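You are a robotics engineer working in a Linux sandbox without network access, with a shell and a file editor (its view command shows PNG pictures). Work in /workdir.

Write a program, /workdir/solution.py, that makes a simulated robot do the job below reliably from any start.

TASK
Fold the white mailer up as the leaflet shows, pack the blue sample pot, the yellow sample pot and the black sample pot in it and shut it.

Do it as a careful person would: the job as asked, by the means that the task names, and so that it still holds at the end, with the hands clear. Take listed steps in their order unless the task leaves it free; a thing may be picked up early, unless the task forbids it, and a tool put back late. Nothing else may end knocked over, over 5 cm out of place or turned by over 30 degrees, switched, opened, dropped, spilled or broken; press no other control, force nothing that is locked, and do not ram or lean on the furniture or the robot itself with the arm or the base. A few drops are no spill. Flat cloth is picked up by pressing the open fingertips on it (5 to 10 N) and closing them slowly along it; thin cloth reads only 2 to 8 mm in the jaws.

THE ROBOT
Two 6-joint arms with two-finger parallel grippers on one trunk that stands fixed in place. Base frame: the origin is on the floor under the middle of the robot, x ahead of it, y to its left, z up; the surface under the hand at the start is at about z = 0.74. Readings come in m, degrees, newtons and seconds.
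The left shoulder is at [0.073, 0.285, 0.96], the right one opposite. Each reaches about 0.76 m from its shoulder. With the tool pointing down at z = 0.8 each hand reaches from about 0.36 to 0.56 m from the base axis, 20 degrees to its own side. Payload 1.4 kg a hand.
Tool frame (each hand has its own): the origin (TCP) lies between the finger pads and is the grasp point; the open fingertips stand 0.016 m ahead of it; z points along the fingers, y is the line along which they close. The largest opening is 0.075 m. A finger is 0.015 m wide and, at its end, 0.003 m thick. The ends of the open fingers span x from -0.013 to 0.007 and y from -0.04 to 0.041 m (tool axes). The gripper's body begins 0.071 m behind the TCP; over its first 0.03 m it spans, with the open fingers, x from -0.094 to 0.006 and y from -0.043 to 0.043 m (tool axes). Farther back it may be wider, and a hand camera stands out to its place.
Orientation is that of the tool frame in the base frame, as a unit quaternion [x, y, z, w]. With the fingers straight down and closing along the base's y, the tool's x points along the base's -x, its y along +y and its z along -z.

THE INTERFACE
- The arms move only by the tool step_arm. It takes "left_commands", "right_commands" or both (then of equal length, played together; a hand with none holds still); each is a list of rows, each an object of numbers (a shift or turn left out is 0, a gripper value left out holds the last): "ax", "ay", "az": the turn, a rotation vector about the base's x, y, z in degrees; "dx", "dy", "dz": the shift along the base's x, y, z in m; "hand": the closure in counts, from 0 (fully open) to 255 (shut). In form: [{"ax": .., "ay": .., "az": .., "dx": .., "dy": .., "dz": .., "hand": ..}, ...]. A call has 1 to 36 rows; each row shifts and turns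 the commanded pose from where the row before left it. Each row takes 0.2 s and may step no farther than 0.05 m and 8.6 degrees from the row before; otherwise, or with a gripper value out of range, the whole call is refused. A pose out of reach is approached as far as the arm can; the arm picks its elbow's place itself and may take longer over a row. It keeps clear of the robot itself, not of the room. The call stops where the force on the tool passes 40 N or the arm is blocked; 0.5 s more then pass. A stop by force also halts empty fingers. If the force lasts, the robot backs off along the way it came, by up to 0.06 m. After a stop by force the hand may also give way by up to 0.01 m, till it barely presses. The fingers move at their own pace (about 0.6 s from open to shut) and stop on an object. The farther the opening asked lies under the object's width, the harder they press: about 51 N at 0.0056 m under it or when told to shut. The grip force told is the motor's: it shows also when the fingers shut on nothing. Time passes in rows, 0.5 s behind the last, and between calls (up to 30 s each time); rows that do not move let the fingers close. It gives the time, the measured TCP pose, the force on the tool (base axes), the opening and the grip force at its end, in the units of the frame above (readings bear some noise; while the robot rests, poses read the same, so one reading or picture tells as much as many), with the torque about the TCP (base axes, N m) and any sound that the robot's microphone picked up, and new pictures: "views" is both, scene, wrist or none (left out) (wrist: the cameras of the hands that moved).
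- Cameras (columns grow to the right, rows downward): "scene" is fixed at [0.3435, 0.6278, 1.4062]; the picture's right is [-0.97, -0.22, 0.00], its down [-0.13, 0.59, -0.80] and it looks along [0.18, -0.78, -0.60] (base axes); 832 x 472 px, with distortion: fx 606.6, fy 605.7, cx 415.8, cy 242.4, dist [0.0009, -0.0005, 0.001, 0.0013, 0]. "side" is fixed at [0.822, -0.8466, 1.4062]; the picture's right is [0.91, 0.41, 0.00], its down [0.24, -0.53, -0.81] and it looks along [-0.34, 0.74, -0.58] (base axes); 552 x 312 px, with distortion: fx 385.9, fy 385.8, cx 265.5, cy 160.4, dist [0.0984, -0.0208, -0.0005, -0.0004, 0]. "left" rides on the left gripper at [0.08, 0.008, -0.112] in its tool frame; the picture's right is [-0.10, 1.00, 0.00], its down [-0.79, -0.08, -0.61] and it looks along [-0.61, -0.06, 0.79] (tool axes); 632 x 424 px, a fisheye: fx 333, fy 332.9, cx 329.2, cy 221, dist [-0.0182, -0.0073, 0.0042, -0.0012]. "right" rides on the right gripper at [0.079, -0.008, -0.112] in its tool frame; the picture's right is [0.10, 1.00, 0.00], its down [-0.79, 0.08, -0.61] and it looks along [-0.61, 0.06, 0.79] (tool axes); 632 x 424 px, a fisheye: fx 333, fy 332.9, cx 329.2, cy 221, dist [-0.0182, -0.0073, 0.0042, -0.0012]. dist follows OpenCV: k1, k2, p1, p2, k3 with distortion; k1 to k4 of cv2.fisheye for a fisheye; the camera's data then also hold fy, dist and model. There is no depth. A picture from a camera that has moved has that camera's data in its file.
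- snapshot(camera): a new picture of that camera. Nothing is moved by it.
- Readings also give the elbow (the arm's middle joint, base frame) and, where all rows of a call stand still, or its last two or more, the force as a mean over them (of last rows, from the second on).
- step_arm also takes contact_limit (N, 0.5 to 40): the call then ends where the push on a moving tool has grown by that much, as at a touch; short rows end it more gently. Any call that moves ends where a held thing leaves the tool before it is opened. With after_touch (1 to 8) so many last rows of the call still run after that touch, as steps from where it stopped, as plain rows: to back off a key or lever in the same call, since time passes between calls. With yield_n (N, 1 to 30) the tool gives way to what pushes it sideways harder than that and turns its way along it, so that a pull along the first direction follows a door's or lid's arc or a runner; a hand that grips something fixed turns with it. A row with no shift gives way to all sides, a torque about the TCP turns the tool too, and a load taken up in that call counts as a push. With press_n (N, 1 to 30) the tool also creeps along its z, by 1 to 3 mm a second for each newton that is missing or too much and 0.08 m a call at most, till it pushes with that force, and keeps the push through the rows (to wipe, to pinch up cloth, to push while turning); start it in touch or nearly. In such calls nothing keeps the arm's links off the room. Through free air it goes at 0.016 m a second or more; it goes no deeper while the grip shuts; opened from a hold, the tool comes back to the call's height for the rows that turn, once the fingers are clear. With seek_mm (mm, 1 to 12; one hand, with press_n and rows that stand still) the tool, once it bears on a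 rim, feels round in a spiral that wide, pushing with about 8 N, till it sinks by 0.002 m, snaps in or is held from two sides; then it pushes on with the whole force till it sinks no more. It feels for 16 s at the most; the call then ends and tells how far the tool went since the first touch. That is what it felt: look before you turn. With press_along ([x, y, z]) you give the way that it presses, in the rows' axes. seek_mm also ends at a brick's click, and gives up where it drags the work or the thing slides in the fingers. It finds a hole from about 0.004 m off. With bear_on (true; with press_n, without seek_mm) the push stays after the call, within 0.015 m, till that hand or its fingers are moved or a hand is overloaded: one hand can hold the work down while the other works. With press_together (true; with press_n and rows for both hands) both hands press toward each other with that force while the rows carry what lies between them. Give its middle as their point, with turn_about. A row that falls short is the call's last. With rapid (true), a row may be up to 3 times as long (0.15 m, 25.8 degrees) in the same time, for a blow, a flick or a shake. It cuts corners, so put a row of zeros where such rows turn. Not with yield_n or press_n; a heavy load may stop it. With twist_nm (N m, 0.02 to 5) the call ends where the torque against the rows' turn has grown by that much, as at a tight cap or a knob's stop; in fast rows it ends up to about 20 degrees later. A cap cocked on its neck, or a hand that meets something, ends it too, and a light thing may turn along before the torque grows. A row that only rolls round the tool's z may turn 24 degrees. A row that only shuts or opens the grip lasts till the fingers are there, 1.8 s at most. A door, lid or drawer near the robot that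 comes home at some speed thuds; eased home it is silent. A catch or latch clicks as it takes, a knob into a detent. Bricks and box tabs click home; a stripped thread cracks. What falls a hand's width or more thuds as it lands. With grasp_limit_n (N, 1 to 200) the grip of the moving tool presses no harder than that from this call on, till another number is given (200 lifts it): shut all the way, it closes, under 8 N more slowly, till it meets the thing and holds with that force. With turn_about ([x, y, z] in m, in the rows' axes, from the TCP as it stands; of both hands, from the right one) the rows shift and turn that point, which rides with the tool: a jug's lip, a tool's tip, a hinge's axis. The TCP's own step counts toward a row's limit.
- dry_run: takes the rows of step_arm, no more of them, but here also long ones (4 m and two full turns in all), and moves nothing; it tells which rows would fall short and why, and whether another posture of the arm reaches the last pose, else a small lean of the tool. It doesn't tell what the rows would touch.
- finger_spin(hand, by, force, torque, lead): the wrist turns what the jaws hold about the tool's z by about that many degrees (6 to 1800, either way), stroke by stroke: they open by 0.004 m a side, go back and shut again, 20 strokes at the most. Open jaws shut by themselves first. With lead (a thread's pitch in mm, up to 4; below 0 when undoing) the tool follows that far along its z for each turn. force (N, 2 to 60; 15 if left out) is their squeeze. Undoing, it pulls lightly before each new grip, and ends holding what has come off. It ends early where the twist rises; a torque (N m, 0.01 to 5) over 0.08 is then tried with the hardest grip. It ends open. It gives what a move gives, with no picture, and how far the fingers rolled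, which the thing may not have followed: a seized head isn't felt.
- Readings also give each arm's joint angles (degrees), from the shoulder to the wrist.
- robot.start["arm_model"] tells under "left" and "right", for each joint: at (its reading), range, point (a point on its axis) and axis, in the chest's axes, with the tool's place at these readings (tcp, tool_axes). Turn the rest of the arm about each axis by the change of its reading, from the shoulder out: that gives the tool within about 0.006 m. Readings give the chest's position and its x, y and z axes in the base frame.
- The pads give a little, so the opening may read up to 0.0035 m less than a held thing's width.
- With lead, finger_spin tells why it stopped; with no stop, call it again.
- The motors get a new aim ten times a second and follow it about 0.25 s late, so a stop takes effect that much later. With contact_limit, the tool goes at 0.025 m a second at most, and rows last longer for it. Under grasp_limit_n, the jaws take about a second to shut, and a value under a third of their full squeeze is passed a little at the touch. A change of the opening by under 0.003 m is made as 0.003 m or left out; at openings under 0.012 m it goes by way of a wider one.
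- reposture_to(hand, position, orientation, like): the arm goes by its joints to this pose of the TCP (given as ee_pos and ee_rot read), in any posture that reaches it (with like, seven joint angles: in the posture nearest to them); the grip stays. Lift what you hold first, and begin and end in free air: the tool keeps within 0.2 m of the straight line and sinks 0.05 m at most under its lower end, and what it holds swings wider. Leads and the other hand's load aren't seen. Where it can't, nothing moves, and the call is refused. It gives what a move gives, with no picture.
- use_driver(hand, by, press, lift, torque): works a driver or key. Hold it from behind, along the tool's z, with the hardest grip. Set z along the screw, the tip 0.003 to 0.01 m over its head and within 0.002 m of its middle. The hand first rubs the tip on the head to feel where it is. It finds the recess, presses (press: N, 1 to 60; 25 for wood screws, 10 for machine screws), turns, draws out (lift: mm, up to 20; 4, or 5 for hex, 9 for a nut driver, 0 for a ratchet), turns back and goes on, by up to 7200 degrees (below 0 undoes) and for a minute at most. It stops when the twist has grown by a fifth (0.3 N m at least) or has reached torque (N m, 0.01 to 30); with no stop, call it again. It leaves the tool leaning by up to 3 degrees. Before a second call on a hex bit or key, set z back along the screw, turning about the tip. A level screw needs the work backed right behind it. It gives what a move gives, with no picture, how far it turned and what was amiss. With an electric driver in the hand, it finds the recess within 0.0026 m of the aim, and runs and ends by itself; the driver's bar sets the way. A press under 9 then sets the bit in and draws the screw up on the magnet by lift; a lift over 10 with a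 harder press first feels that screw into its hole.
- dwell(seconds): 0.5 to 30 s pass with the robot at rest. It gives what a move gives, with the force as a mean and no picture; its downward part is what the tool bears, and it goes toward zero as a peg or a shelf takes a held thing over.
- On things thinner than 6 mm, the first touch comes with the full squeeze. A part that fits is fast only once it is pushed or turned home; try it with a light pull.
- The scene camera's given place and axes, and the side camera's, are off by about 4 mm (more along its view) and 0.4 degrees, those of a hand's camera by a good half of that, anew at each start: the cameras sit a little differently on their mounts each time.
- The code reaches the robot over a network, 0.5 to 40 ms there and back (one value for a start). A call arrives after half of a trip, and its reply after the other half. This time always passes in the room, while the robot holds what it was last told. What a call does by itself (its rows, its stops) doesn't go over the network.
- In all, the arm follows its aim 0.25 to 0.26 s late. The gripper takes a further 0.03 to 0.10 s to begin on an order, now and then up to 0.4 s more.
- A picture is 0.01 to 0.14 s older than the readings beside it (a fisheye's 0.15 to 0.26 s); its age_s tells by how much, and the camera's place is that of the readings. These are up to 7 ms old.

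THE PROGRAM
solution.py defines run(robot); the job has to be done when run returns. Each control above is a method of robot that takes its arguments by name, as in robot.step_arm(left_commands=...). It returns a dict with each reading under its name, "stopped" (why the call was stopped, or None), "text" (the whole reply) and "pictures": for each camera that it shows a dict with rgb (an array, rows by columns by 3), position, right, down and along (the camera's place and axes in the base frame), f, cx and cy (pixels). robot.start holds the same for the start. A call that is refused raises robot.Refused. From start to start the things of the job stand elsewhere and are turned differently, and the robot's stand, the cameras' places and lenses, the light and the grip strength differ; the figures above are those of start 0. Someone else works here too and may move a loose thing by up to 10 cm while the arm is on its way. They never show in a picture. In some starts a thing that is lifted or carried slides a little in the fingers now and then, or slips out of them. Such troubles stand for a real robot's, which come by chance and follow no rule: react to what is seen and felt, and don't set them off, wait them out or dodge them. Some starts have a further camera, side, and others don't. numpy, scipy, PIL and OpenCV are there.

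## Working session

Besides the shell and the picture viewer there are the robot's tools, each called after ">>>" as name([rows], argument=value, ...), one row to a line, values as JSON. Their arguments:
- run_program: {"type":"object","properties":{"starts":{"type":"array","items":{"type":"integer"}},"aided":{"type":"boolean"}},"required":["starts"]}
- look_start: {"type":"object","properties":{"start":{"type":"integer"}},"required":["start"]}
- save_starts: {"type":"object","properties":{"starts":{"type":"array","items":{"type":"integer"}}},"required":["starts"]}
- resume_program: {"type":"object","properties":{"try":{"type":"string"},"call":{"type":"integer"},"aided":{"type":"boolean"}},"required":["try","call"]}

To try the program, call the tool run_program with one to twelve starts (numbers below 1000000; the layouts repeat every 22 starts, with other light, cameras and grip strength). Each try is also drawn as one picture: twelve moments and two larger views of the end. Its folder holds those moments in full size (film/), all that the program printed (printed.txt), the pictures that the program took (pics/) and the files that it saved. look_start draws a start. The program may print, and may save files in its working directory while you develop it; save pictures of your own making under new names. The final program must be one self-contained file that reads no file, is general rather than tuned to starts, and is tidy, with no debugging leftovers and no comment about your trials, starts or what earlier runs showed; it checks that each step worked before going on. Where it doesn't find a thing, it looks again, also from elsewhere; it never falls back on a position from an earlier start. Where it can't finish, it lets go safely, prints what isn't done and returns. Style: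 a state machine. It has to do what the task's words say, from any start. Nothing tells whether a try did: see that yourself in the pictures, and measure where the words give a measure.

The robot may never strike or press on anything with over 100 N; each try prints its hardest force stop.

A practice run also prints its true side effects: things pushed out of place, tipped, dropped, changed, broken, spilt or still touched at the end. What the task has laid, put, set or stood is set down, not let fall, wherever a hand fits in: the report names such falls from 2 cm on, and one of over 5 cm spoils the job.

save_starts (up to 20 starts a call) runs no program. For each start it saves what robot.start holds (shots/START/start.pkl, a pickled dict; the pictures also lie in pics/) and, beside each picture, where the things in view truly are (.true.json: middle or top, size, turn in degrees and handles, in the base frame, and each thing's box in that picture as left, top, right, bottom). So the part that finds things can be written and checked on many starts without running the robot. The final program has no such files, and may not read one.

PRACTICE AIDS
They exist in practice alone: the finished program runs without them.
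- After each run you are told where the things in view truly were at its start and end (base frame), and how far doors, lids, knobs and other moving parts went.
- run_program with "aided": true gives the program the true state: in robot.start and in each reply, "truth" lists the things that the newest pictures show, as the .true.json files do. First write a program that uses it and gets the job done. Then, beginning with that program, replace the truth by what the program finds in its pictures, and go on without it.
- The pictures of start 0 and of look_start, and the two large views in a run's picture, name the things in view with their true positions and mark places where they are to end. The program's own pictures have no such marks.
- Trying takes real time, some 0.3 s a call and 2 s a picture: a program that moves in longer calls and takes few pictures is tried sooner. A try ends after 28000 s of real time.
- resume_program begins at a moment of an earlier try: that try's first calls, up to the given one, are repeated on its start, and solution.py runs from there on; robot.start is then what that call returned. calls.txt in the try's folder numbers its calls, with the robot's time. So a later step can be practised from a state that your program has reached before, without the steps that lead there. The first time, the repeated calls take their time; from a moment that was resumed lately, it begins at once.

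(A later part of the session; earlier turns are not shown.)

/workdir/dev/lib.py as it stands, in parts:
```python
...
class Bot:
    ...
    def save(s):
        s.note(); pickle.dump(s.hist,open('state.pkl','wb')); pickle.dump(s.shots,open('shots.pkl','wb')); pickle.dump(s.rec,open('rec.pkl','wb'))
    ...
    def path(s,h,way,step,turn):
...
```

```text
truly, parts that move: white mailer left wall top turns from 90 (shut) to 0 (open) degrees: 0 at the start, 0 to 98.3 on the way, 80.5 at the end; white mailer left outer wall turns from 90 (shut) to 0 (open) degrees: 0 at the start, -0.1 to 90.4 on the way, 89.6 at the end; white mailer left inner wall turns from 90 (shut) to 0 (open) degrees: 0 at the start, 0 to 106.4 on the way, 98.7 at the end; white mailer left front ear turns from 90 (shut) to 0 (open) degrees: -0 at the start, -20.2 to 147.7 on the way, 89.5 at the end; white mailer left back ear turns from 90 (shut) to 0 (open) degrees: 0 at the start, 0 to 153.3 on the way, 89.6 at the end; white mailer front wall turns from 90 (shut) to 0 (open) degrees: 0 at the start, 0 to 145.3 on the way, 89.2 at the end; white mailer back wall turns from 90 (shut) to 0 (open) degrees: -0 at the start, -0.3 to 91.2 on the way, 91.2 at the end; white mailer right front ear turns from 90 (shut) to 0 (open) degrees: -0 at the start, -20.2 to 151.1 on the way, 89.5 at the end
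The mailer is folded, packed and shut.

start 186: the program ran to its end; ended at 918 s after 501 calls; force stops 2, the hardest at 40 N; side effects: none; picture: runs/127_start186/film.png
truly, at the start (base frame, m): white mailer middle [0.412, -0.077, 0.741], turned -106.0 degrees; blue sample pot middle [0.348, 0.216, 0.752], turned -41.0 degrees; white mailer inside top [0.416, -0.078, 0.743], turned -106.0 degrees; yellow sample pot middle [0.345, -0.417, 0.752], turned -160.0 degrees; black sample pot middle [0.464, -0.329, 0.752], turned -159.0 degrees; white mailer left front ear middle [0.357, 0.062, 0.741], turned to -0.0 degrees (shut 90.0, open 0.0); white mailer front wall middle [0.323, -0.051, 0.741], turned to 0.0 degrees (shut 90.0, open 0.0); white mailer left outer wall middle [0.447, 0.043, 0.741], turned to 0.0 degrees (shut 90.0, open 0.0); white mailer left wall top middle [0.457, 0.077, 0.741], turned to 0.0 degrees (shut 90.0, open 0.0); white mailer right inner wall middle [0.357, -0.263, 0.741], turned to 0.0 degrees (shut 90.0, open 0.0); white mailer right wall top middle [0.367, -0.23, 0.741], turned to 0.0 degrees (shut 90.0, open 0.0); white mailer right outer wall middle [0.377, -0.197, 0.741], turned to 0.0 degrees (shut 90.0, open 0.0); white mailer right front ear middle [0.291, -0.164, 0.741], turned to -0.0 degrees (shut 90.0, open 0.0); white mailer left inner wall middle [0.466, 0.109, 0.741], turned to 0.0 degrees (shut 90.0, open 0.0); white mailer right back ear middle [0.467, -0.215, 0.741], turned to 0.0 degrees (shut 90.0, open 0.0); white mailer left back ear middle [0.533, 0.01, 0.741], turned to 0.0 degrees (shut 90.0, open 0.0)
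truly, at the end (base frame, m): white mailer middle [0.45, 0.038, 0.741], turned -81.0 degrees; blue sample pot middle [0.46, 0.071, 0.755], turned -16.0 degrees; white mailer inside top [0.454, 0.038, 0.743], turned -81.0 degrees; yellow sample pot middle [0.473, 0.012, 0.755], turned -132.0 degrees; black sample pot middle [0.424, 0.03, 0.755], turned -146.0 degrees; white mailer left wall top middle [0.436, 0.127, 0.805], turned to 82.7 degrees (shut 90.0, open 0.0); white mailer left front ear middle [0.402, 0.122, 0.772], turned to 89.5 degrees (shut 90.0, open 0.0); white mailer left outer wall middle [0.436, 0.13, 0.773], turned to 89.6 degrees (shut 90.0, open 0.0); white mailer left inner wall middle [0.437, 0.123, 0.774], turned to 96.6 degrees (shut 90.0, open 0.0); white mailer left lid wing middle [0.438, 0.114, 0.779], turned to 103.3 degrees (shut 90.0, open 0.0); white mailer left back ear middle [0.469, 0.132, 0.771], turned to 89.6 degrees (shut 90.0, open 0.0); white mailer lid middle [0.45, 0.038, 0.802], turned to 91.0 degrees (shut 90.0, open 0.0); white mailer front wall middle [0.388, 0.029, 0.773], turned to 89.2 degrees (shut 90.0, open 0.0); white mailer tuck flap middle [0.391, 0.029, 0.772], turned to 88.6 degrees (shut 90.0, open 0.0); white mailer right front ear middle [0.429, -0.056, 0.772], turned to 89.5 degrees (shut 90.0, open 0.0); white mailer right wall top middle [0.463, -0.051, 0.805], turned to 82.5 degrees (shut 90.0, open 0.0)
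truly, parts that move: white mailer left front ear turns from 90 (shut) to 0 (open) degrees: -0 at the start, -19.9 to 150.5 on the way, 89.5 at the end; white mailer front wall turns from 90 (shut) to 0 (open) degrees: 0 at the start, 0 to 145.2 on the way, 89.2 at the end; white mailer left outer wall turns from 90 (shut) to 0 (open) degrees: 0 at the start, 0 to 90.4 on the way, 89.6 at the end; white mailer left wall top turns from 90 (shut) to 0 (open) degrees: 0 at the start, 0 to 96.9 on the way, 82.7 at the end; white mailer right inner wall turns from 90 (shut) to 0 (open) degrees: 0 at the start, 0 to 108.7 on the way, 96.8 at the end; white mailer right wall top turns from 90 (shut) to 0 (open) degrees: 0 at the start, 0 to 98.1 on the way, 82.5 at the end; white mailer right outer wall turns from 90 (shut) to 0 (open) degrees: 0 at the start, -0.1 to 90.4 on the way, 89.6 at the end; white mailer right front ear turns from 90 (shut) to 0 (open) degrees: -0 at the start, -19.9 to 150 on the way, 89.5 at the end
fold_back_ear: stopped in row 2 (left hand): the force on the tool passed its limit at 40 N (the readings are from after the stop); the commanded pose is now the measured one
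fold_back_ear: stopped in row 2 (right hand): the force on the tool passed its limit at 40 N (the readings are from after the stop); the commanded pose is now the measured one
The mailer is folded, packed and shut.

start 187: the program ran to its end; ended at 819 s after 457 calls; force stops 0; side effects: none; picture: runs/127_start187/film.png
truly, at the start (base frame, m): white mailer middle [0.419, -0.021, 0.741], turned 11.0 degrees; blue sample pot middle [0.412, 0.362, 0.752], turned -56.0 degrees; white mailer inside top [0.418, -0.017, 0.743], turned 11.0 degrees; yellow sample pot middle [0.439, -0.28, 0.752], turned 80.0 degrees; black sample pot middle [0.346, -0.315, 0.752], turned -11.0 degrees; white mailer left lid wing middle [0.279, 0.14, 0.741], turned to 0.0 degrees (shut 90.0, open 0.0); white mailer left back ear middle [0.286, 0.046, 0.741], turned to 0.0 degrees (shut 90.0, open 0.0); white mailer left front ear middle [0.322, -0.134, 0.741], turned to -0.0 degrees (shut 90.0, open 0.0); white mailer lid middle [0.383, 0.16, 0.741], turned to -0.0 degrees (shut 90.0, open 0.0); white mailer back wall middle [0.401, 0.07, 0.741], turned to -0.0 degrees (shut 90.0, open 0.0); white mailer tuck flap middle [0.366, 0.246, 0.741], turned to -0.0 degrees (shut 90.0, open 0.0); white mailer front wall middle [0.437, -0.112, 0.741], turned to 0.0 degrees (shut 90.0, open 0.0); white mailer left outer wall middle [0.296, -0.045, 0.741], turned to 0.0 degrees (shut 90.0, open 0.0); white mailer left wall top middle [0.262, -0.052, 0.741], turned to 0.0 degrees (shut 90.0, open 0.0); white mailer right lid wing middle [0.486, 0.181, 0.741], turned to 0.0 degrees (shut 90.0, open 0.0); white mailer left inner wall middle [0.229, -0.059, 0.741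], turned to 0.0 degrees (shut 90.0, open 0.0)
truly, at the end (base frame, m): white mailer middle [0.444, 0.043, 0.741], turned -81.0 degrees; blue sample pot middle [0.46, 0.073, 0.755], turned -56.0 degrees; white mailer inside top [0.448, 0.044, 0.743], turned -81.0 degrees; yellow sample pot middle [0.474, 0.023, 0.755], turned 85.0 degrees; black sample pot middle [0.42, 0.041, 0.755], turned 5.0 degrees; white mailer left wall top middle [0.43, 0.132, 0.805], turned to 81.9 degrees (shut 90.0, open 0.0); white mailer left front ear middle [0.396, 0.127, 0.772], turned to 89.5 degrees (shut 90.0, open 0.0); white mailer left outer wall middle [0.429, 0.136, 0.773], turned to 89.6 degrees (shut 90.0, open 0.0); white mailer left inner wall middle [0.43, 0.129, 0.774], turned to 97.4 degrees (shut 90.0, open 0.0); white mailer left lid wing middle [0.432, 0.119, 0.779], turned to 103.2 degrees (shut 90.0, open 0.0); white mailer left back ear middle [0.462, 0.137, 0.771], turned to 89.6 degrees (shut 90.0, open 0.0); white mailer lid middle [0.444, 0.043, 0.802], turned to 91.0 degrees (shut 90.0, open 0.0); white mailer front wall middle [0.383, 0.033, 0.773], turned to 89.2 degrees (shut 90.0, open 0.0); white mailer tuck flap middle [0.386, 0.034, 0.772], turned to 88.6 degrees (shut 90.0, open 0.0); white mailer right front ear middle [0.424, -0.051, 0.772], turned to 89.5 degrees (shut 90.0, open 0.0); white mailer right wall top middle [0.458, -0.046, 0.805], turned to 82.5 degrees (shut 90.0, open 0.0)
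truly, parts that move: white mailer left lid wing turns from 90 (shut) to 0 (open) degrees: 0 at the start, 0 to 172 on the way, 103.2 at the end; white mailer left back ear turns from 90 (shut) to 0 (open) degrees: 0 at the start, 0 to 153.6 on the way, 89.6 at the end; white mailer left front ear turns from 90 (shut) to 0 (open) degrees: -0 at the start, -28.1 to 150.4 on the way, 89.5 at the end; white mailer lid turns from 90 (shut) to 0 (open) degrees: -0 at the start, -1.5 to 91.1 on the way, 91 at the end; white mailer back wall turns from 90 (shut) to 0 (open) degrees: -0 at the start, -0.2 to 91.2 on the way, 91.2 at the end; white mailer tuck flap turns from 90 (shut) to 0 (open) degrees: -0 at the start, -0 to 115.2 on the way, 88.6 at the end; white mailer front wall turns from 90 (shut) to 0 (open) degrees: 0 at the start, 0 to 148.6 on the way, 89.2 at the end; white mailer left outer wall turns from 90 (shut) to 0 (open) degrees: 0 at the start, 0 to 90.4 on the way, 89.6 at the end
The mailer is folded, packed and shut.

start 188: the program ran to its end; ended at 880 s after 488 calls; force stops 0; side effects: none; picture: runs/127_start188/film.png
truly, at the start (base frame, m): white mailer middle [0.444, 0.037, 0.741], turned -73.0 degrees; blue sample pot middle [0.575, 0.356, 0.752], turned 16.0 degrees; white mailer inside top [0.447, 0.039, 0.743], turned -73.0 degrees; yellow sample pot middle [0.63, -0.19, 0.752], turned -87.0 degrees; black sample pot middle [0.718, -0.177, 0.752], turned 21.0 degrees; white mailer left wall top middle [0.398, 0.191, 0.741], turned to 0.0 degrees (shut 90.0, open 0.0); white mailer left inner wall middle [0.388, 0.224, 0.741], turned to 0.0 degrees (shut 90.0, open 0.0); white mailer left outer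 wall middle [0.408, 0.157, 0.741], turned to 0.0 degrees (shut 90.0, open 0.0); white mailer left front ear middle [0.322, 0.124, 0.741], turned to -0.0 degrees (shut 90.0, open 0.0); white mailer left back ear middle [0.498, 0.176, 0.741], turned to 0.0 degrees (shut 90.0, open 0.0); white mailer front wall middle [0.355, 0.011, 0.741], turned to 0.0 degrees (shut 90.0, open 0.0); white mailer back wall middle [0.533, 0.064, 0.741], turned to -0.0 degrees (shut 90.0, open 0.0); white mailer left lid wing middle [0.591, 0.191, 0.741], turned to 0.0 degrees (shut 90.0, open 0.0); white mailer lid middle [0.62, 0.09, 0.741], turned to -0.0 degrees (shut 90.0, open 0.0); white mailer right front ear middle [0.389, -0.101, 0.741], turned to -0.0 degrees (shut 90.0, open 0.0); white mailer right outer wall middle [0.479, -0.082, 0.741], turned to 0.0 degrees (shut 90.0, open 0.0)
truly, at the end (base frame, m): white mailer middle [0.44, 0.05, 0.741], turned -81.0 degrees; blue sample pot middle [0.454, 0.08, 0.755], turned 22.0 degrees; white mailer inside top [0.444, 0.05, 0.743], turned -81.0 degrees; yellow sample pot middle [0.461, 0.023, 0.755], turned -91.0 degrees; black sample pot middle [0.411, 0.044, 0.755], turned 20.0 degrees; white mailer left wall top middle [0.426, 0.139, 0.805], turned to 82.6 degrees (shut 90.0, open 0.0); white mailer left front ear middle [0.392, 0.133, 0.772], turned to 89.5 degrees (shut 90.0, open 0.0); white mailer left outer wall middle [0.425, 0.142, 0.773], turned to 89.6 degrees (shut 90.0, open 0.0); white mailer left inner wall middle [0.426, 0.135, 0.774], turned to 96.7 degrees (shut 90.0, open 0.0); white mailer left lid wing middle [0.428, 0.125, 0.779], turned to 103.2 degrees (shut 90.0, open 0.0); white mailer left back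 ear middle [0.459, 0.144, 0.771], turned to 89.6 degrees (shut 90.0, open 0.0); white mailer lid middle [0.441, 0.05, 0.802], turned to 91.1 degrees (shut 90.0, open 0.0); white mailer front wall middle [0.379, 0.04, 0.773], turned to 89.2 degrees (shut 90.0, open 0.0); white mailer tuck flap middle [0.382, 0.04, 0.772], turned to 88.5 degrees (shut 90.0, open 0.0); white mailer right front ear middle [0.421, -0.045, 0.772], turned to 89.5 degrees (shut 90.0, open 0.0); white mailer right wall top middle [0.455, -0.039, 0.805], turned to 81.2 degrees (shut 90.0, open 0.0)
truly, parts that move: white mailer left wall top turns from 90 (shut) to 0 (open) degrees: 0 at the start, -0.1 to 98.1 on the way, 82.6 at the end; white mailer left inner wall turns from 90 (shut) to 0 (open) degrees: 0 at the start, 0 to 110.5 on the way, 96.7 at the end; white mailer left outer wall turns from 90 (shut) to 0 (open) degrees: 0 at the start, -2.1 to 90.4 on the way, 89.6 at the end; white mailer left front ear turns from 90 (shut) to 0 (open) degrees: -0 at the start, -22.7 to 150.3 on the way, 89.5 at the end; white mailer left back ear turns from 90 (shut) to 0 (open) degrees: 0 at the start, 0 to 153.4 on the way, 89.6 at the end; white mailer front wall turns from 90 (shut) to 0 (open) degrees: 0 at the start, 0 to 146.2 on the way, 89.2 at the end; white mailer back wall turns from 90 (shut) to 0 (open) degrees: -0 at the start, -0.6 to 91.2 on the way, 91.2 at the end; white mailer left lid wing turns from 90 (shut) to 0 (open) degrees: 0 at the start, -0.1 to 172 on the way, 103.2 at the end
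The mailer is folded, packed and shut.

start 189: the program ran to its end; ended at 864 s after 486 calls; force stops 0; side effects: none; picture: runs/127_start189/film.png
truly, at the start (base frame, m): white mailer middle [0.372, -0.089, 0.741], turned -84.0 degrees; blue sample pot middle [0.261, 0.186, 0.752], turned 117.0 degrees; white mailer inside top [0.376, -0.089, 0.743], turned -84.0 degrees; yellow sample pot middle [0.3, -0.402, 0.752], turned 123.0 degrees; black sample pot middle [0.395, -0.406, 0.752], turned 128.0 degrees; white mailer left front ear middle [0.268, 0.018, 0.741], turned to -0.0 degrees (shut 90.0, open 0.0); white mailer front wall middle [0.279, -0.099, 0.741], turned to 0.0 degrees (shut 90.0, open 0.0); white mailer right inner wall middle [0.392, -0.282, 0.741], turned to 0.0 degrees (shut 90.0, open 0.0); white mailer left outer wall middle [0.358, 0.035, 0.741], turned to 0.0 degrees (shut 90.0, open 0.0); white mailer right wall top middle [0.389, -0.248, 0.741], turned to 0.0 degrees (shut 90.0, open 0.0); white mailer left wall top middle [0.355, 0.07, 0.741], turned to 0.0 degrees (shut 90.0, open 0.0); white mailer right front ear middle [0.293, -0.216, 0.741], turned to -0.0 degrees (shut 90.0, open 0.0); white mailer right outer wall middle [0.385, -0.214, 0.741], turned to 0.0 degrees (shut 90.0, open 0.0); white mailer left inner wall middle [0.351, 0.104, 0.741], turned to 0.0 degrees (shut 90.0, open 0.0); white mailer left back ear middle [0.45, 0.037, 0.741], turned to 0.0 degrees (shut 90.0, open 0.0); white mailer back wall middle [0.464, -0.079, 0.741], turned to -0.0 degrees (shut 90.0, open 0.0)
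truly, at the end (base frame, m): white mailer middle [0.453, 0.067, 0.741], turned -88.0 degrees; blue sample pot middle [0.469, 0.098, 0.755], turned 180.0 degrees; white mailer inside top [0.457, 0.067, 0.743], turned -88.0 degrees; white mailer left wall top middle [0.45, 0.157, 0.805], turned to 79.8 degrees (shut 90.0, open 0.0); white mailer left front ear middle [0.415, 0.156, 0.772], turned to 89.6 degrees (shut 90.0, open 0.0); white mailer left outer wall middle [0.45, 0.161, 0.773], turned to 89.6 degrees (shut 90.0, open 0.0); white mailer left inner wall middle [0.45, 0.154, 0.775], turned to 99.5 degrees (shut 90.0, open 0.0); white mailer left lid wing middle [0.451, 0.144, 0.779], turned to 103.2 degrees (shut 90.0, open 0.0); white mailer left back ear middle [0.483, 0.158, 0.771], turned to 89.6 degrees (shut 90.0, open 0.0); white mailer front wall middle [0.391, 0.065, 0.773], turned to 89.2 degrees (shut 90.0, open 0.0); white mailer tuck flap middle [0.394, 0.065, 0.772], turned to 88.5 degrees (shut 90.0, open 0.0); white mailer lid middle [0.453, 0.067, 0.802], turned to 91.1 degrees (shut 90.0, open 0.0); white mailer right wall top middle [0.455, -0.023, 0.805], turned to 81.4 degrees (shut 90.0, open 0.0); white mailer right outer wall middle [0.455, -0.026, 0.773], turned to 89.6 degrees (shut 90.0, open 0.0); white mailer right inner wall middle [0.455, -0.019, 0.775], turned to 97.8 degrees (shut 90.0, open 0.0); white mailer back wall middle [0.513, 0.069, 0.773], turned to 91.1 degrees (shut 90.0, open 0.0)
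truly, parts that move: white mailer left front ear turns from 90 (shut) to 0 (open) degrees: -0 at the start, -23.9 to 149.1 on the way, 89.6 at the end; white mailer front wall turns from 90 (shut) to 0 (open) degrees: 0 at the start, 0 to 146.7 on the way, 89.2 at the end; white mailer right inner wall turns from 90 (shut) to 0 (open) degrees: 0 at the start, 0 to 109.8 on the way, 97.8 at the end; white mailer left outer wall turns from 90 (shut) to 0 (open) degrees: 0 at the start, -0.2 to 90.4 on the way, 89.6 at the end; white mailer right wall top turns from 90 (shut) to 0 (open) degrees: 0 at the start, 0 to 98.1 on the way, 81.4 at the end; white mailer left wall top turns from 90 (shut) to 0 (open) degrees: 0 at the start, 0 to 98.2 on the way, 79.8 at the end; white mailer right front ear turns from 90 (shut) to 0 (open) degrees: -0 at the start, -23.9 to 151.5 on the way, 89.5 at the end; white mailer right outer wall turns from 90 (shut) to 0 (open) degrees: 0 at the start, 0 to 90.4 on the way, 89.6 at the end
clear_pots: the yellow pot is not in the jaws
The mailer is folded, packed and shut.

start 190: the program ran to its end; ended at 905 s after 511 calls; force stops 0; side effects: none; picture: runs/127_start190/film.png
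truly, at the start (base frame, m): white mailer middle [0.505, 0.151, 0.741], turned 147.0 degrees; blue sample pot middle [0.425, 0.481, 0.752], turned 77.0 degrees; white mailer inside top [0.503, 0.148, 0.743], turned 147.0 degrees; yellow sample pot middle [0.349, -0.338, 0.752], turned -98.0 degrees; black sample pot middle [0.583, -0.19, 0.752], turned 148.0 degrees; white mailer right inner wall middle [0.342, 0.257, 0.741], turned to 0.0 degrees (shut 90.0, open 0.0); white mailer right wall top middle [0.371, 0.238, 0.741], turned to 0.0 degrees (shut 90.0, open 0.0); white mailer right front ear middle [0.457, 0.292, 0.741], turned to -0.0 degrees (shut 90.0, open 0.0); white mailer right outer wall middle [0.4, 0.219, 0.741], turned to 0.0 degrees (shut 90.0, open 0.0); white mailer tuck flap middle [0.356, -0.077, 0.741], turned to -0.0 degrees (shut 90.0, open 0.0); white mailer right back ear middle [0.356, 0.138, 0.741], turned to 0.0 degrees (shut 90.0, open 0.0)
truly, at the end (base frame, m): white mailer middle [0.451, 0.056, 0.741], turned -82.0 degrees; blue sample pot middle [0.466, 0.089, 0.755], turned 58.0 degrees; white mailer inside top [0.455, 0.057, 0.743], turned -82.0 degrees; yellow sample pot middle [0.477, 0.036, 0.755], turned -80.0 degrees; black sample pot middle [0.429, 0.054, 0.755], turned 145.0 degrees; white mailer left wall top middle [0.439, 0.146, 0.805], turned to 80.4 degrees (shut 90.0, open 0.0); white mailer left front ear middle [0.405, 0.141, 0.772], turned to 89.5 degrees (shut 90.0, open 0.0); white mailer left outer wall middle [0.439, 0.149, 0.773], turned to 89.6 degrees (shut 90.0, open 0.0); white mailer left inner wall middle [0.44, 0.142, 0.775], turned to 98.9 degrees (shut 90.0, open 0.0); white mailer left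 lid wing middle [0.441, 0.132, 0.779], turned to 103.2 degrees (shut 90.0, open 0.0); white mailer left back ear middle [0.472, 0.15, 0.771], turned to 89.6 degrees (shut 90.0, open 0.0); white mailer lid middle [0.452, 0.056, 0.802], turned to 91.0 degrees (shut 90.0, open 0.0); white mailer front wall middle [0.39, 0.048, 0.773], turned to 89.2 degrees (shut 90.0, open 0.0); white mailer tuck flap middle [0.393, 0.049, 0.772], turned to 88.6 degrees (shut 90.0, open 0.0); white mailer right front ear middle [0.429, -0.038, 0.772], turned to 89.5 degrees (shut 90.0, open 0.0); white mailer right wall top middle [0.463, -0.033, 0.805], turned to 80.7 degrees (shut 90.0, open 0.0)
truly, parts that move: white mailer right inner wall turns from 90 (shut) to 0 (open) degrees: 0 at the start, -0.1 to 110.6 on the way, 98.6 at the end; white mailer right wall top turns from 90 (shut) to 0 (open) degrees: 0 at the start, -0.1 to 98.3 on the way, 80.7 at the end; white mailer right front ear turns from 90 (shut) to 0 (open) degrees: -0 at the start, -27.8 to 150.4 on the way, 89.5 at the end; white mailer right outer wall turns from 90 (shut) to 0 (open) degrees: 0 at the start, 0 to 90.4 on the way, 89.6 at the end; white mailer tuck flap turns from 90 (shut) to 0 (open) degrees: -0 at the start, -0 to 115.2 on the way, 88.6 at the end; white mailer right back ear turns from 90 (shut) to 0 (open) degrees: 0 at the start, 0 to 154.1 on the way, 89.6 at the end; white mailer front wall turns from 90 (shut) to 0 (open) degrees: 0 at the start, 0 to 148.4 on the way, 89.2 at the end; white mailer right lid wing turns from 90 (shut) to 0 (open) degrees: 0 at the start, -0.1 to 172 on the way, 103.3 at the end
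pack_pots: the pot slipped out
The mailer is folded, packed and shut.

start 191: the program ran to its end; ended at 868 s after 483 calls; force stops 0; side effects: none; picture: runs/127_start191/film.png
truly, at the start (base frame, m): white mailer middle [0.462, -0.026, 0.741], turned -42.0 degrees; blue sample pot middle [0.417, 0.255, 0.752], turned 78.0 degrees; white mailer inside top [0.465, -0.023, 0.743], turned -42.0 degrees; yellow sample pot middle [0.507, -0.317, 0.752], turned 128.0 degrees; black sample pot middle [0.338, -0.285, 0.752], turned -110.0 degrees; white mailer left front ear middle [0.314, -0.015, 0.741], turned to -0.0 degrees (shut 90.0, open 0.0); white mailer left inner wall middle [0.319, 0.104, 0.741], turned to 0.0 degrees (shut 90.0, open 0.0); white mailer left wall top middle [0.344, 0.081, 0.741], turned to 0.0 degrees (shut 90.0, open 0.0); white mailer left outer wall middle [0.37, 0.058, 0.741], turned to 0.0 degrees (shut 90.0, open 0.0); white mailer left back ear middle [0.437, 0.121, 0.741], turned to 0.0 degrees (shut 90.0, open 0.0); white mailer front wall middle [0.4, -0.095, 0.741], turned to 0.0 degrees (shut 90.0, open 0.0); white mailer back wall middle [0.525, 0.043, 0.741], turned to -0.0 degrees (shut 90.0, open 0.0); white mailer left lid wing middle [0.509, 0.182, 0.741], turned to 0.0 degrees (shut 90.0, open 0.0); white mailer right front ear middle [0.488, -0.173, 0.741], turned to -0.0 degrees (shut 90.0, open 0.0); white mailer lid middle [0.587, 0.11, 0.741], turned to -0.0 degrees (shut 90.0, open 0.0); white mailer right outer wall middle [0.555, -0.11, 0.741], turned to 0.0 degrees (shut 90.0, open 0.0)
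truly, at the end (base frame, m): white mailer middle [0.46, 0.041, 0.741], turned -90.0 degrees; blue sample pot middle [0.482, 0.074, 0.755], turned 82.0 degrees; white mailer inside top [0.464, 0.041, 0.743], turned -90.0 degrees; yellow sample pot middle [0.486, 0.018, 0.755], turned 128.0 degrees; white mailer left wall top middle [0.461, 0.132, 0.805], turned to 80.6 degrees (shut 90.0, open 0.0); white mailer left front ear middle [0.426, 0.131, 0.772], turned to 89.5 degrees (shut 90.0, open 0.0); white mailer left outer wall middle [0.461, 0.135, 0.773], turned to 89.6 degrees (shut 90.0, open 0.0); white mailer left inner wall middle [0.461, 0.128, 0.775], turned to 98.6 degrees (shut 90.0, open 0.0); white mailer left lid wing middle [0.461, 0.118, 0.779], turned to 103.2 degrees (shut 90.0, open 0.0); white mailer left back ear middle [0.494, 0.131, 0.771], turned to 89.6 degrees (shut 90.0, open 0.0); white mailer front wall middle [0.399, 0.041, 0.773], turned to 89.2 degrees (shut 90.0, open 0.0); white mailer tuck flap middle [0.402, 0.041, 0.772], turned to 88.6 degrees (shut 90.0, open 0.0); white mailer lid middle [0.461, 0.041, 0.802], turned to 91.0 degrees (shut 90.0, open 0.0); white mailer right wall top middle [0.46, -0.049, 0.805], turned to 80.3 degrees (shut 90.0, open 0.0); white mailer right front ear middle [0.426, -0.049, 0.772], turned to 89.5 degrees (shut 90.0, open 0.0); white mailer right outer wall middle [0.46, -0.052, 0.773], turned to 89.6 degrees (shut 90.0, open 0.0)
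truly, parts that move: white mailer left front ear turns from 90 (shut) to 0 (open) degrees: -0 at the start, -23.7 to 150.2 on the way, 89.5 at the end; white mailer left inner wall turns from 90 (shut) to 0 (open) degrees: 0 at the start, -0.1 to 104.2 on the way, 98.6 at the end; white mailer left wall top turns from 90 (shut) to 0 (open) degrees: 0 at the start, -0.1 to 98.3 on the way, 80.6 at the end; white mailer left outer wall turns from 90 (shut) to 0 (open) degrees: 0 at the start, 0 to 90.4 on the way, 89.6 at the end; white mailer left back ear turns from 90 (shut) to 0 (open) degrees: 0 at the start, 0 to 153.4 on the way, 89.6 at the end; white mailer front wall turns from 90 (shut) to 0 (open) degrees: 0 at the start, 0 to 146.6 on the way, 89.2 at the end; white mailer back wall turns from 90 (shut) to 0 (open) degrees: -0 at the start, -0.2 to 91.2 on the way, 91.2 at the end; white mailer left lid wing turns from 90 (shut) to 0 (open) degrees: 0 at the start, 0 to 172 on the way, 103.2 at the end
pack_pots: the pot slipped out
The mailer is folded, packed and shut.

start 192: the program ran to its end; ended at 815 s after 437 calls; force stops 0; side effects: none; picture: runs/127_start192/film.png
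truly, at the start (base frame, m): white mailer middle [0.488, -0.087, 0.741], turned -17.0 degrees; blue sample pot middle [0.256, 0.108, 0.752], turned 177.0 degrees; white mailer inside top [0.489, -0.084, 0.743], turned -17.0 degrees; yellow sample pot middle [0.372, -0.419, 0.752], turned -121.0 degrees; black sample pot middle [0.571, -0.359, 0.752], turned 36.0 degrees; white mailer left inner wall middle [0.303, -0.031, 0.741], turned to 0.0 degrees (shut 90.0, open 0.0); white mailer left wall top middle [0.335, -0.041, 0.741], turned to 0.0 degrees (shut 90.0, open 0.0); white mailer left back ear middle [0.403, 0.035, 0.741], turned to 0.0 degrees (shut 90.0, open 0.0); white mailer left outer wall middle [0.369, -0.051, 0.741], turned to 0.0 degrees (shut 90.0, open 0.0); white mailer left lid wing middle [0.441, 0.121, 0.741], turned to 0.0 degrees (shut 90.0, open 0.0); white mailer left front ear middle [0.349, -0.141, 0.741], turned to -0.0 degrees (shut 90.0, open 0.0); white mailer front wall middle [0.461, -0.176, 0.741], turned to 0.0 degrees (shut 90.0, open 0.0); white mailer back wall middle [0.515, 0.002, 0.741], turned to -0.0 degrees (shut 90.0, open 0.0); white mailer lid middle [0.542, 0.089, 0.741], turned to -0.0 degrees (shut 90.0, open 0.0); white mailer right front ear middle [0.574, -0.209, 0.741], turned to -0.0 degrees (shut 90.0, open 0.0); white mailer tuck flap middle [0.568, 0.173, 0.741], turned to -0.0 degrees (shut 90.0, open 0.0)
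truly, at the end (base frame, m): white mailer middle [0.45, 0.044, 0.741], turned -82.0 degrees; blue sample pot middle [0.468, 0.075, 0.755], turned -99.0 degrees; white mailer inside top [0.454, 0.045, 0.743], turned -82.0 degrees; yellow sample pot middle [0.479, 0.019, 0.755], turned -91.0 degrees; black sample pot middle [0.428, 0.041, 0.755], turned 54.0 degrees; white mailer left wall top middle [0.437, 0.133, 0.805], turned to 79.6 degrees (shut 90.0, open 0.0); white mailer left front ear middle [0.403, 0.128, 0.772], turned to 89.6 degrees (shut 90.0, open 0.0); white mailer left outer wall middle [0.436, 0.137, 0.773], turned to 89.7 degrees (shut 90.0, open 0.0); white mailer left inner wall middle [0.437, 0.13, 0.775], turned to 99.6 degrees (shut 90.0, open 0.0); white mailer left lid wing middle [0.439, 0.12, 0.779], turned to 103.2 degrees (shut 90.0, open 0.0); white mailer left back ear middle [0.47, 0.138, 0.771], turned to 89.6 degrees (shut 90.0, open 0.0); white mailer lid middle [0.45, 0.044, 0.802], turned to 91.1 degrees (shut 90.0, open 0.0); white mailer front wall middle [0.388, 0.035, 0.773], turned to 89.2 degrees (shut 90.0, open 0.0); white mailer tuck flap middle [0.391, 0.036, 0.772], turned to 88.5 degrees (shut 90.0, open 0.0); white mailer right front ear middle [0.429, -0.05, 0.772], turned to 89.5 degrees (shut 90.0, open 0.0); white mailer right wall top middle [0.463, -0.045, 0.805], turned to 80.5 degrees (shut 90.0, open 0.0)
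truly, parts that move: white mailer left inner wall turns from 90 (shut) to 0 (open) degrees: 0 at the start, 0 to 107.4 on the way, 99.6 at the end; white mailer left wall top turns from 90 (shut) to 0 (open) degrees: 0 at the start, 0 to 98.1 on the way, 79.6 at the end; white mailer left back ear turns from 90 (shut) to 0 (open) degrees: 0 at the start, 0 to 153.6 on the way, 89.6 at the end; white mailer left outer wall turns from 90 (shut) to 0 (open) degrees: 0 at the start, 0 to 90.4 on the way, 89.7 at the end; white mailer left lid wing turns from 90 (shut) to 0 (open) degrees: 0 at the start, 0 to 172 on the way, 103.2 at the end; white mailer left front ear turns from 90 (shut) to 0 (open) degrees: -0 at the start, -29.1 to 148.5 on the way, 89.6 at the end; white mailer front wall turns from 90 (shut) to 0 (open) degrees: 0 at the start, 0 to 148.8 on the way, 89.2 at the end; white mailer back wall turns from 90 (shut) to 0 (open) degrees: -0 at the start, -0.2 to 91.2 on the way, 91.2 at the end
The mailer is folded, packed and shut.

start 193: the program ran to its end; ended at 921 s after 525 calls; force stops 0; side effects: none; picture: runs/127_start193/film.png
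truly, at the start (base frame, m): white mailer middle [0.447, 0.221, 0.741], turned 85.0 degrees; blue sample pot middle [0.26, 0.444, 0.752], turned 153.0 degrees; white mailer inside top [0.443, 0.222, 0.743], turned 85.0 degrees; yellow sample pot middle [0.435, -0.225, 0.752], turned -122.0 degrees; black sample pot middle [0.592, -0.186, 0.752], turned 147.0 degrees; white mailer left back ear middle [0.346, 0.112, 0.741], turned to 0.0 degrees (shut 90.0, open 0.0); white mailer left lid wing middle [0.253, 0.131, 0.741], turned to 0.0 degrees (shut 90.0, open 0.0); white mailer left inner wall middle [0.431, 0.028, 0.741], turned to 0.0 degrees (shut 90.0, open 0.0); white mailer lid middle [0.263, 0.236, 0.741], turned to -0.0 degrees (shut 90.0, open 0.0); white mailer left wall top middle [0.434, 0.062, 0.741], turned to 0.0 degrees (shut 90.0, open 0.0); white mailer right lid wing middle [0.27, 0.341, 0.741], turned to 0.0 degrees (shut 90.0, open 0.0); white mailer back wall middle [0.354, 0.229, 0.741], turned to -0.0 degrees (shut 90.0, open 0.0); white mailer right back ear middle [0.365, 0.346, 0.741], turned to 0.0 degrees (shut 90.0, open 0.0); white mailer tuck flap middle [0.175, 0.243, 0.741], turned to -0.0 degrees (shut 90.0, open 0.0); white mailer left outer wall middle [0.437, 0.097, 0.741], turned to 0.0 degrees (shut 90.0, open 0.0); white mailer right outer wall middle [0.457, 0.346, 0.741], turned to 0.0 degrees (shut 90.0, open 0.0)
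truly, at the end (base frame, m): white mailer middle [0.446, 0.036, 0.741], turned -82.0 degrees; blue sample pot middle [0.466, 0.066, 0.755], turned 91.0 degrees; white mailer inside top [0.45, 0.037, 0.743], turned -82.0 degrees; white mailer left wall top middle [0.433, 0.125, 0.805], turned to 80.2 degrees (shut 90.0, open 0.0); white mailer left front ear middle [0.399, 0.12, 0.772], turned to 89.5 degrees (shut 90.0, open 0.0); white mailer left outer wall middle [0.433, 0.129, 0.773], turned to 89.6 degrees (shut 90.0, open 0.0); white mailer left inner wall middle [0.434, 0.122, 0.775], turned to 99.0 degrees (shut 90.0, open 0.0); white mailer left lid wing middle [0.435, 0.112, 0.779], turned to 103.2 degrees (shut 90.0, open 0.0); white mailer left back ear middle [0.466, 0.13, 0.771], turned to 89.6 degrees (shut 90.0, open 0.0); white mailer lid middle [0.447, 0.036, 0.802], turned to 91.0 degrees (shut 90.0, open 0.0); white mailer front wall middle [0.385, 0.027, 0.773], turned to 89.2 degrees (shut 90.0, open 0.0); white mailer tuck flap middle [0.388, 0.028, 0.772], turned to 88.5 degrees (shut 90.0, open 0.0); white mailer right front ear middle [0.425, -0.058, 0.772], turned to 89.5 degrees (shut 90.0, open 0.0); white mailer right wall top middle [0.459, -0.053, 0.805], turned to 81.6 degrees (shut 90.0, open 0.0); white mailer right outer wall middle [0.46, -0.056, 0.773], turned to 89.6 degrees (shut 90.0, open 0.0); white mailer back wall middle [0.507, 0.045, 0.773], turned to 91.2 degrees (shut 90.0, open 0.0)
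truly, parts that move: white mailer left back ear turns from 90 (shut) to 0 (open) degrees: 0 at the start, 0 to 154.1 on the way, 89.6 at the end; white mailer left lid wing turns from 90 (shut) to 0 (open) degrees: 0 at the start, 0 to 172 on the way, 103.2 at the end; white mailer left inner wall turns from 90 (shut) to 0 (open) degrees: 0 at the start, 0 to 110.5 on the way, 99 at the end; white mailer lid turns from 90 (shut) to 0 (open) degrees: -0 at the start, -1.1 to 91.1 on the way, 91 at the end; white mailer left wall top turns from 90 (shut) to 0 (open) degrees: 0 at the start, -0.1 to 98.1 on the way, 80.2 at the end; white mailer right lid wing turns from 90 (shut) to 0 (open) degrees: 0 at the start, -1.1 to 172 on the way, 103.3 at the end; white mailer back wall turns from 90 (shut) to 0 (open) degrees: -0 at the start, -0.4 to 91.2 on the way, 91.2 at the end; white mailer right back ear turns from 90 (shut) to 0 (open) degrees: 0 at the start, 0 to 153.5 on the way, 89.6 at the end
The mailer is folded, packed and shut.

start 194: the program ran to its end; ended at 868 s after 465 calls; force stops 0; side effects: none; picture: runs/127_start194/film.png
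truly, at the start (base frame, m): white mailer middle [0.472, 0.069, 0.741], turned 161.0 degrees; blue sample pot middle [0.457, 0.253, 0.752], turned 131.0 degrees; white mailer inside top [0.471, 0.066, 0.743], turned 161.0 degrees; yellow sample pot middle [0.657, -0.401, 0.752], turned -163.0 degrees; black sample pot middle [0.444, -0.396, 0.752], turned -121.0 degrees; white mailer right wall top middle [0.321, 0.12, 0.741], turned to 0.0 degrees (shut 90.0, open 0.0); white mailer right outer wall middle [0.354, 0.109, 0.741], turned to 0.0 degrees (shut 90.0, open 0.0); white mailer right inner wall middle [0.288, 0.131, 0.741], turned to 0.0 degrees (shut 90.0, open 0.0); white mailer right back ear middle [0.332, 0.02, 0.741], turned to 0.0 degrees (shut 90.0, open 0.0); white mailer right front ear middle [0.39, 0.194, 0.741], turned to -0.0 degrees (shut 90.0, open 0.0); white mailer right lid wing middle [0.313, -0.073, 0.741], turned to 0.0 degrees (shut 90.0, open 0.0); white mailer back wall middle [0.443, -0.019, 0.741], turned to -0.0 degrees (shut 90.0, open 0.0); white mailer tuck flap middle [0.386, -0.189, 0.741], turned to -0.0 degrees (shut 90.0, open 0.0); white mailer front wall middle [0.502, 0.157, 0.741], turned to 0.0 degrees (shut 90.0, open 0.0); white mailer lid middle [0.413, -0.106, 0.741], turned to -0.0 degrees (shut 90.0, open 0.0); white mailer left lid wing middle [0.513, -0.14, 0.741], turned to 0.0 degrees (shut 90.0, open 0.0)
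truly, at the end (base frame, m): white mailer middle [0.452, 0.065, 0.741], turned -82.0 degrees; blue sample pot middle [0.468, 0.097, 0.755], turned 148.0 degrees; white mailer inside top [0.456, 0.066, 0.743], turned -82.0 degrees; yellow sample pot middle [0.476, 0.042, 0.755], turned -146.0 degrees; black sample pot middle [0.427, 0.063, 0.755], turned -96.0 degrees; white mailer left wall top middle [0.439, 0.155, 0.805], turned to 79.8 degrees (shut 90.0, open 0.0); white mailer left front ear middle [0.405, 0.15, 0.772], turned to 89.6 degrees (shut 90.0, open 0.0); white mailer left outer wall middle [0.439, 0.158, 0.773], turned to 89.6 degrees (shut 90.0, open 0.0); white mailer left inner wall middle [0.44, 0.151, 0.775], turned to 99.4 degrees (shut 90.0, open 0.0); white mailer left lid wing middle [0.442, 0.141, 0.779], turned to 103.2 degrees (shut 90.0, open 0.0); white mailer left back ear middle [0.472, 0.159, 0.771], turned to 89.6 degrees (shut 90.0, open 0.0); white mailer lid middle [0.453, 0.065, 0.802], turned to 91.1 degrees (shut 90.0, open 0.0); white mailer front wall middle [0.391, 0.057, 0.773], turned to 89.2 degrees (shut 90.0, open 0.0); white mailer tuck flap middle [0.394, 0.057, 0.772], turned to 88.5 degrees (shut 90.0, open 0.0); white mailer right front ear middle [0.431, -0.029, 0.772], turned to 89.5 degrees (shut 90.0, open 0.0); white mailer right wall top middle [0.465, -0.024, 0.805], turned to 81.0 degrees (shut 90.0, open 0.0)
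truly, parts that move: white mailer right wall top turns from 90 (shut) to 0 (open) degrees: 0 at the start, -0.1 to 98.2 on the way, 81 at the end; white mailer right outer wall turns from 90 (shut) to 0 (open) degrees: 0 at the start, 0 to 90.4 on the way, 89.6 at the end; white mailer right inner wall turns from 90 (shut) to 0 (open) degrees: 0 at the start, -0.1 to 111 on the way, 98.3 at the end; white mailer right back ear turns from 90 (shut) to 0 (open) degrees: 0 at the start, 0 to 153.9 on the way, 89.6 at the end; white mailer right front ear turns from 90 (shut) to 0 (open) degrees: -0 at the start, -29.6 to 150.3 on the way, 89.5 at the end; white mailer right lid wing turns from 90 (shut) to 0 (open) degrees: 0 at the start, 0 to 172 on the way, 103.3 at the end; white mailer back wall turns from 90 (shut) to 0 (open) degrees: -0 at the start, -0.9 to 91.2 on the way, 91.2 at the end; white mailer tuck flap turns from 90 (shut) to 0 (open) degrees: -0 at the start, -0 to 114.1 on the way, 88.5 at the end
The mailer is folded, packed and shut.
```

```bash
cd /workdir && cat > /tmp/tray2.py <<'E'
import sys, glob, os
from PIL import Image, ImageDraw
run=sys.argv[1]
ds=sorted(glob.glob(f'runs/{run}_start*'))
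W,H=240,208
im=Image.new('RGB',(W*6,H*((len(ds)+1)//2)))
d=ImageDraw.Draw(im)
for i,p in enumerate(ds):
    fs=sorted(glob.glob(f'{p}/pics/*_left.png')+glob.glob(f'{p}/pics/*_right.png'), key=lambda f:int(os.path.basename(f).split('_')[0]))
    for j,f in enumerate([fs[-6]]+fs[-2:]):
        x,y=((i%2)*3+j)*W,(i//2)*H
        im.paste(Image.open(f).convert('RGB').crop((160,0,490,286)).resize((W,H)),(x,y))
        d.text((x+3,y+3),f'{p.split("start")[1]} {os.path.basename(f)}',fill=(255,255,0))
im.save(f'/tmp/t{run}.png')
E
python3 /tmp/tray2.py 123; python3 /tmp/tray2.py 127
```

```text
(no output)
```

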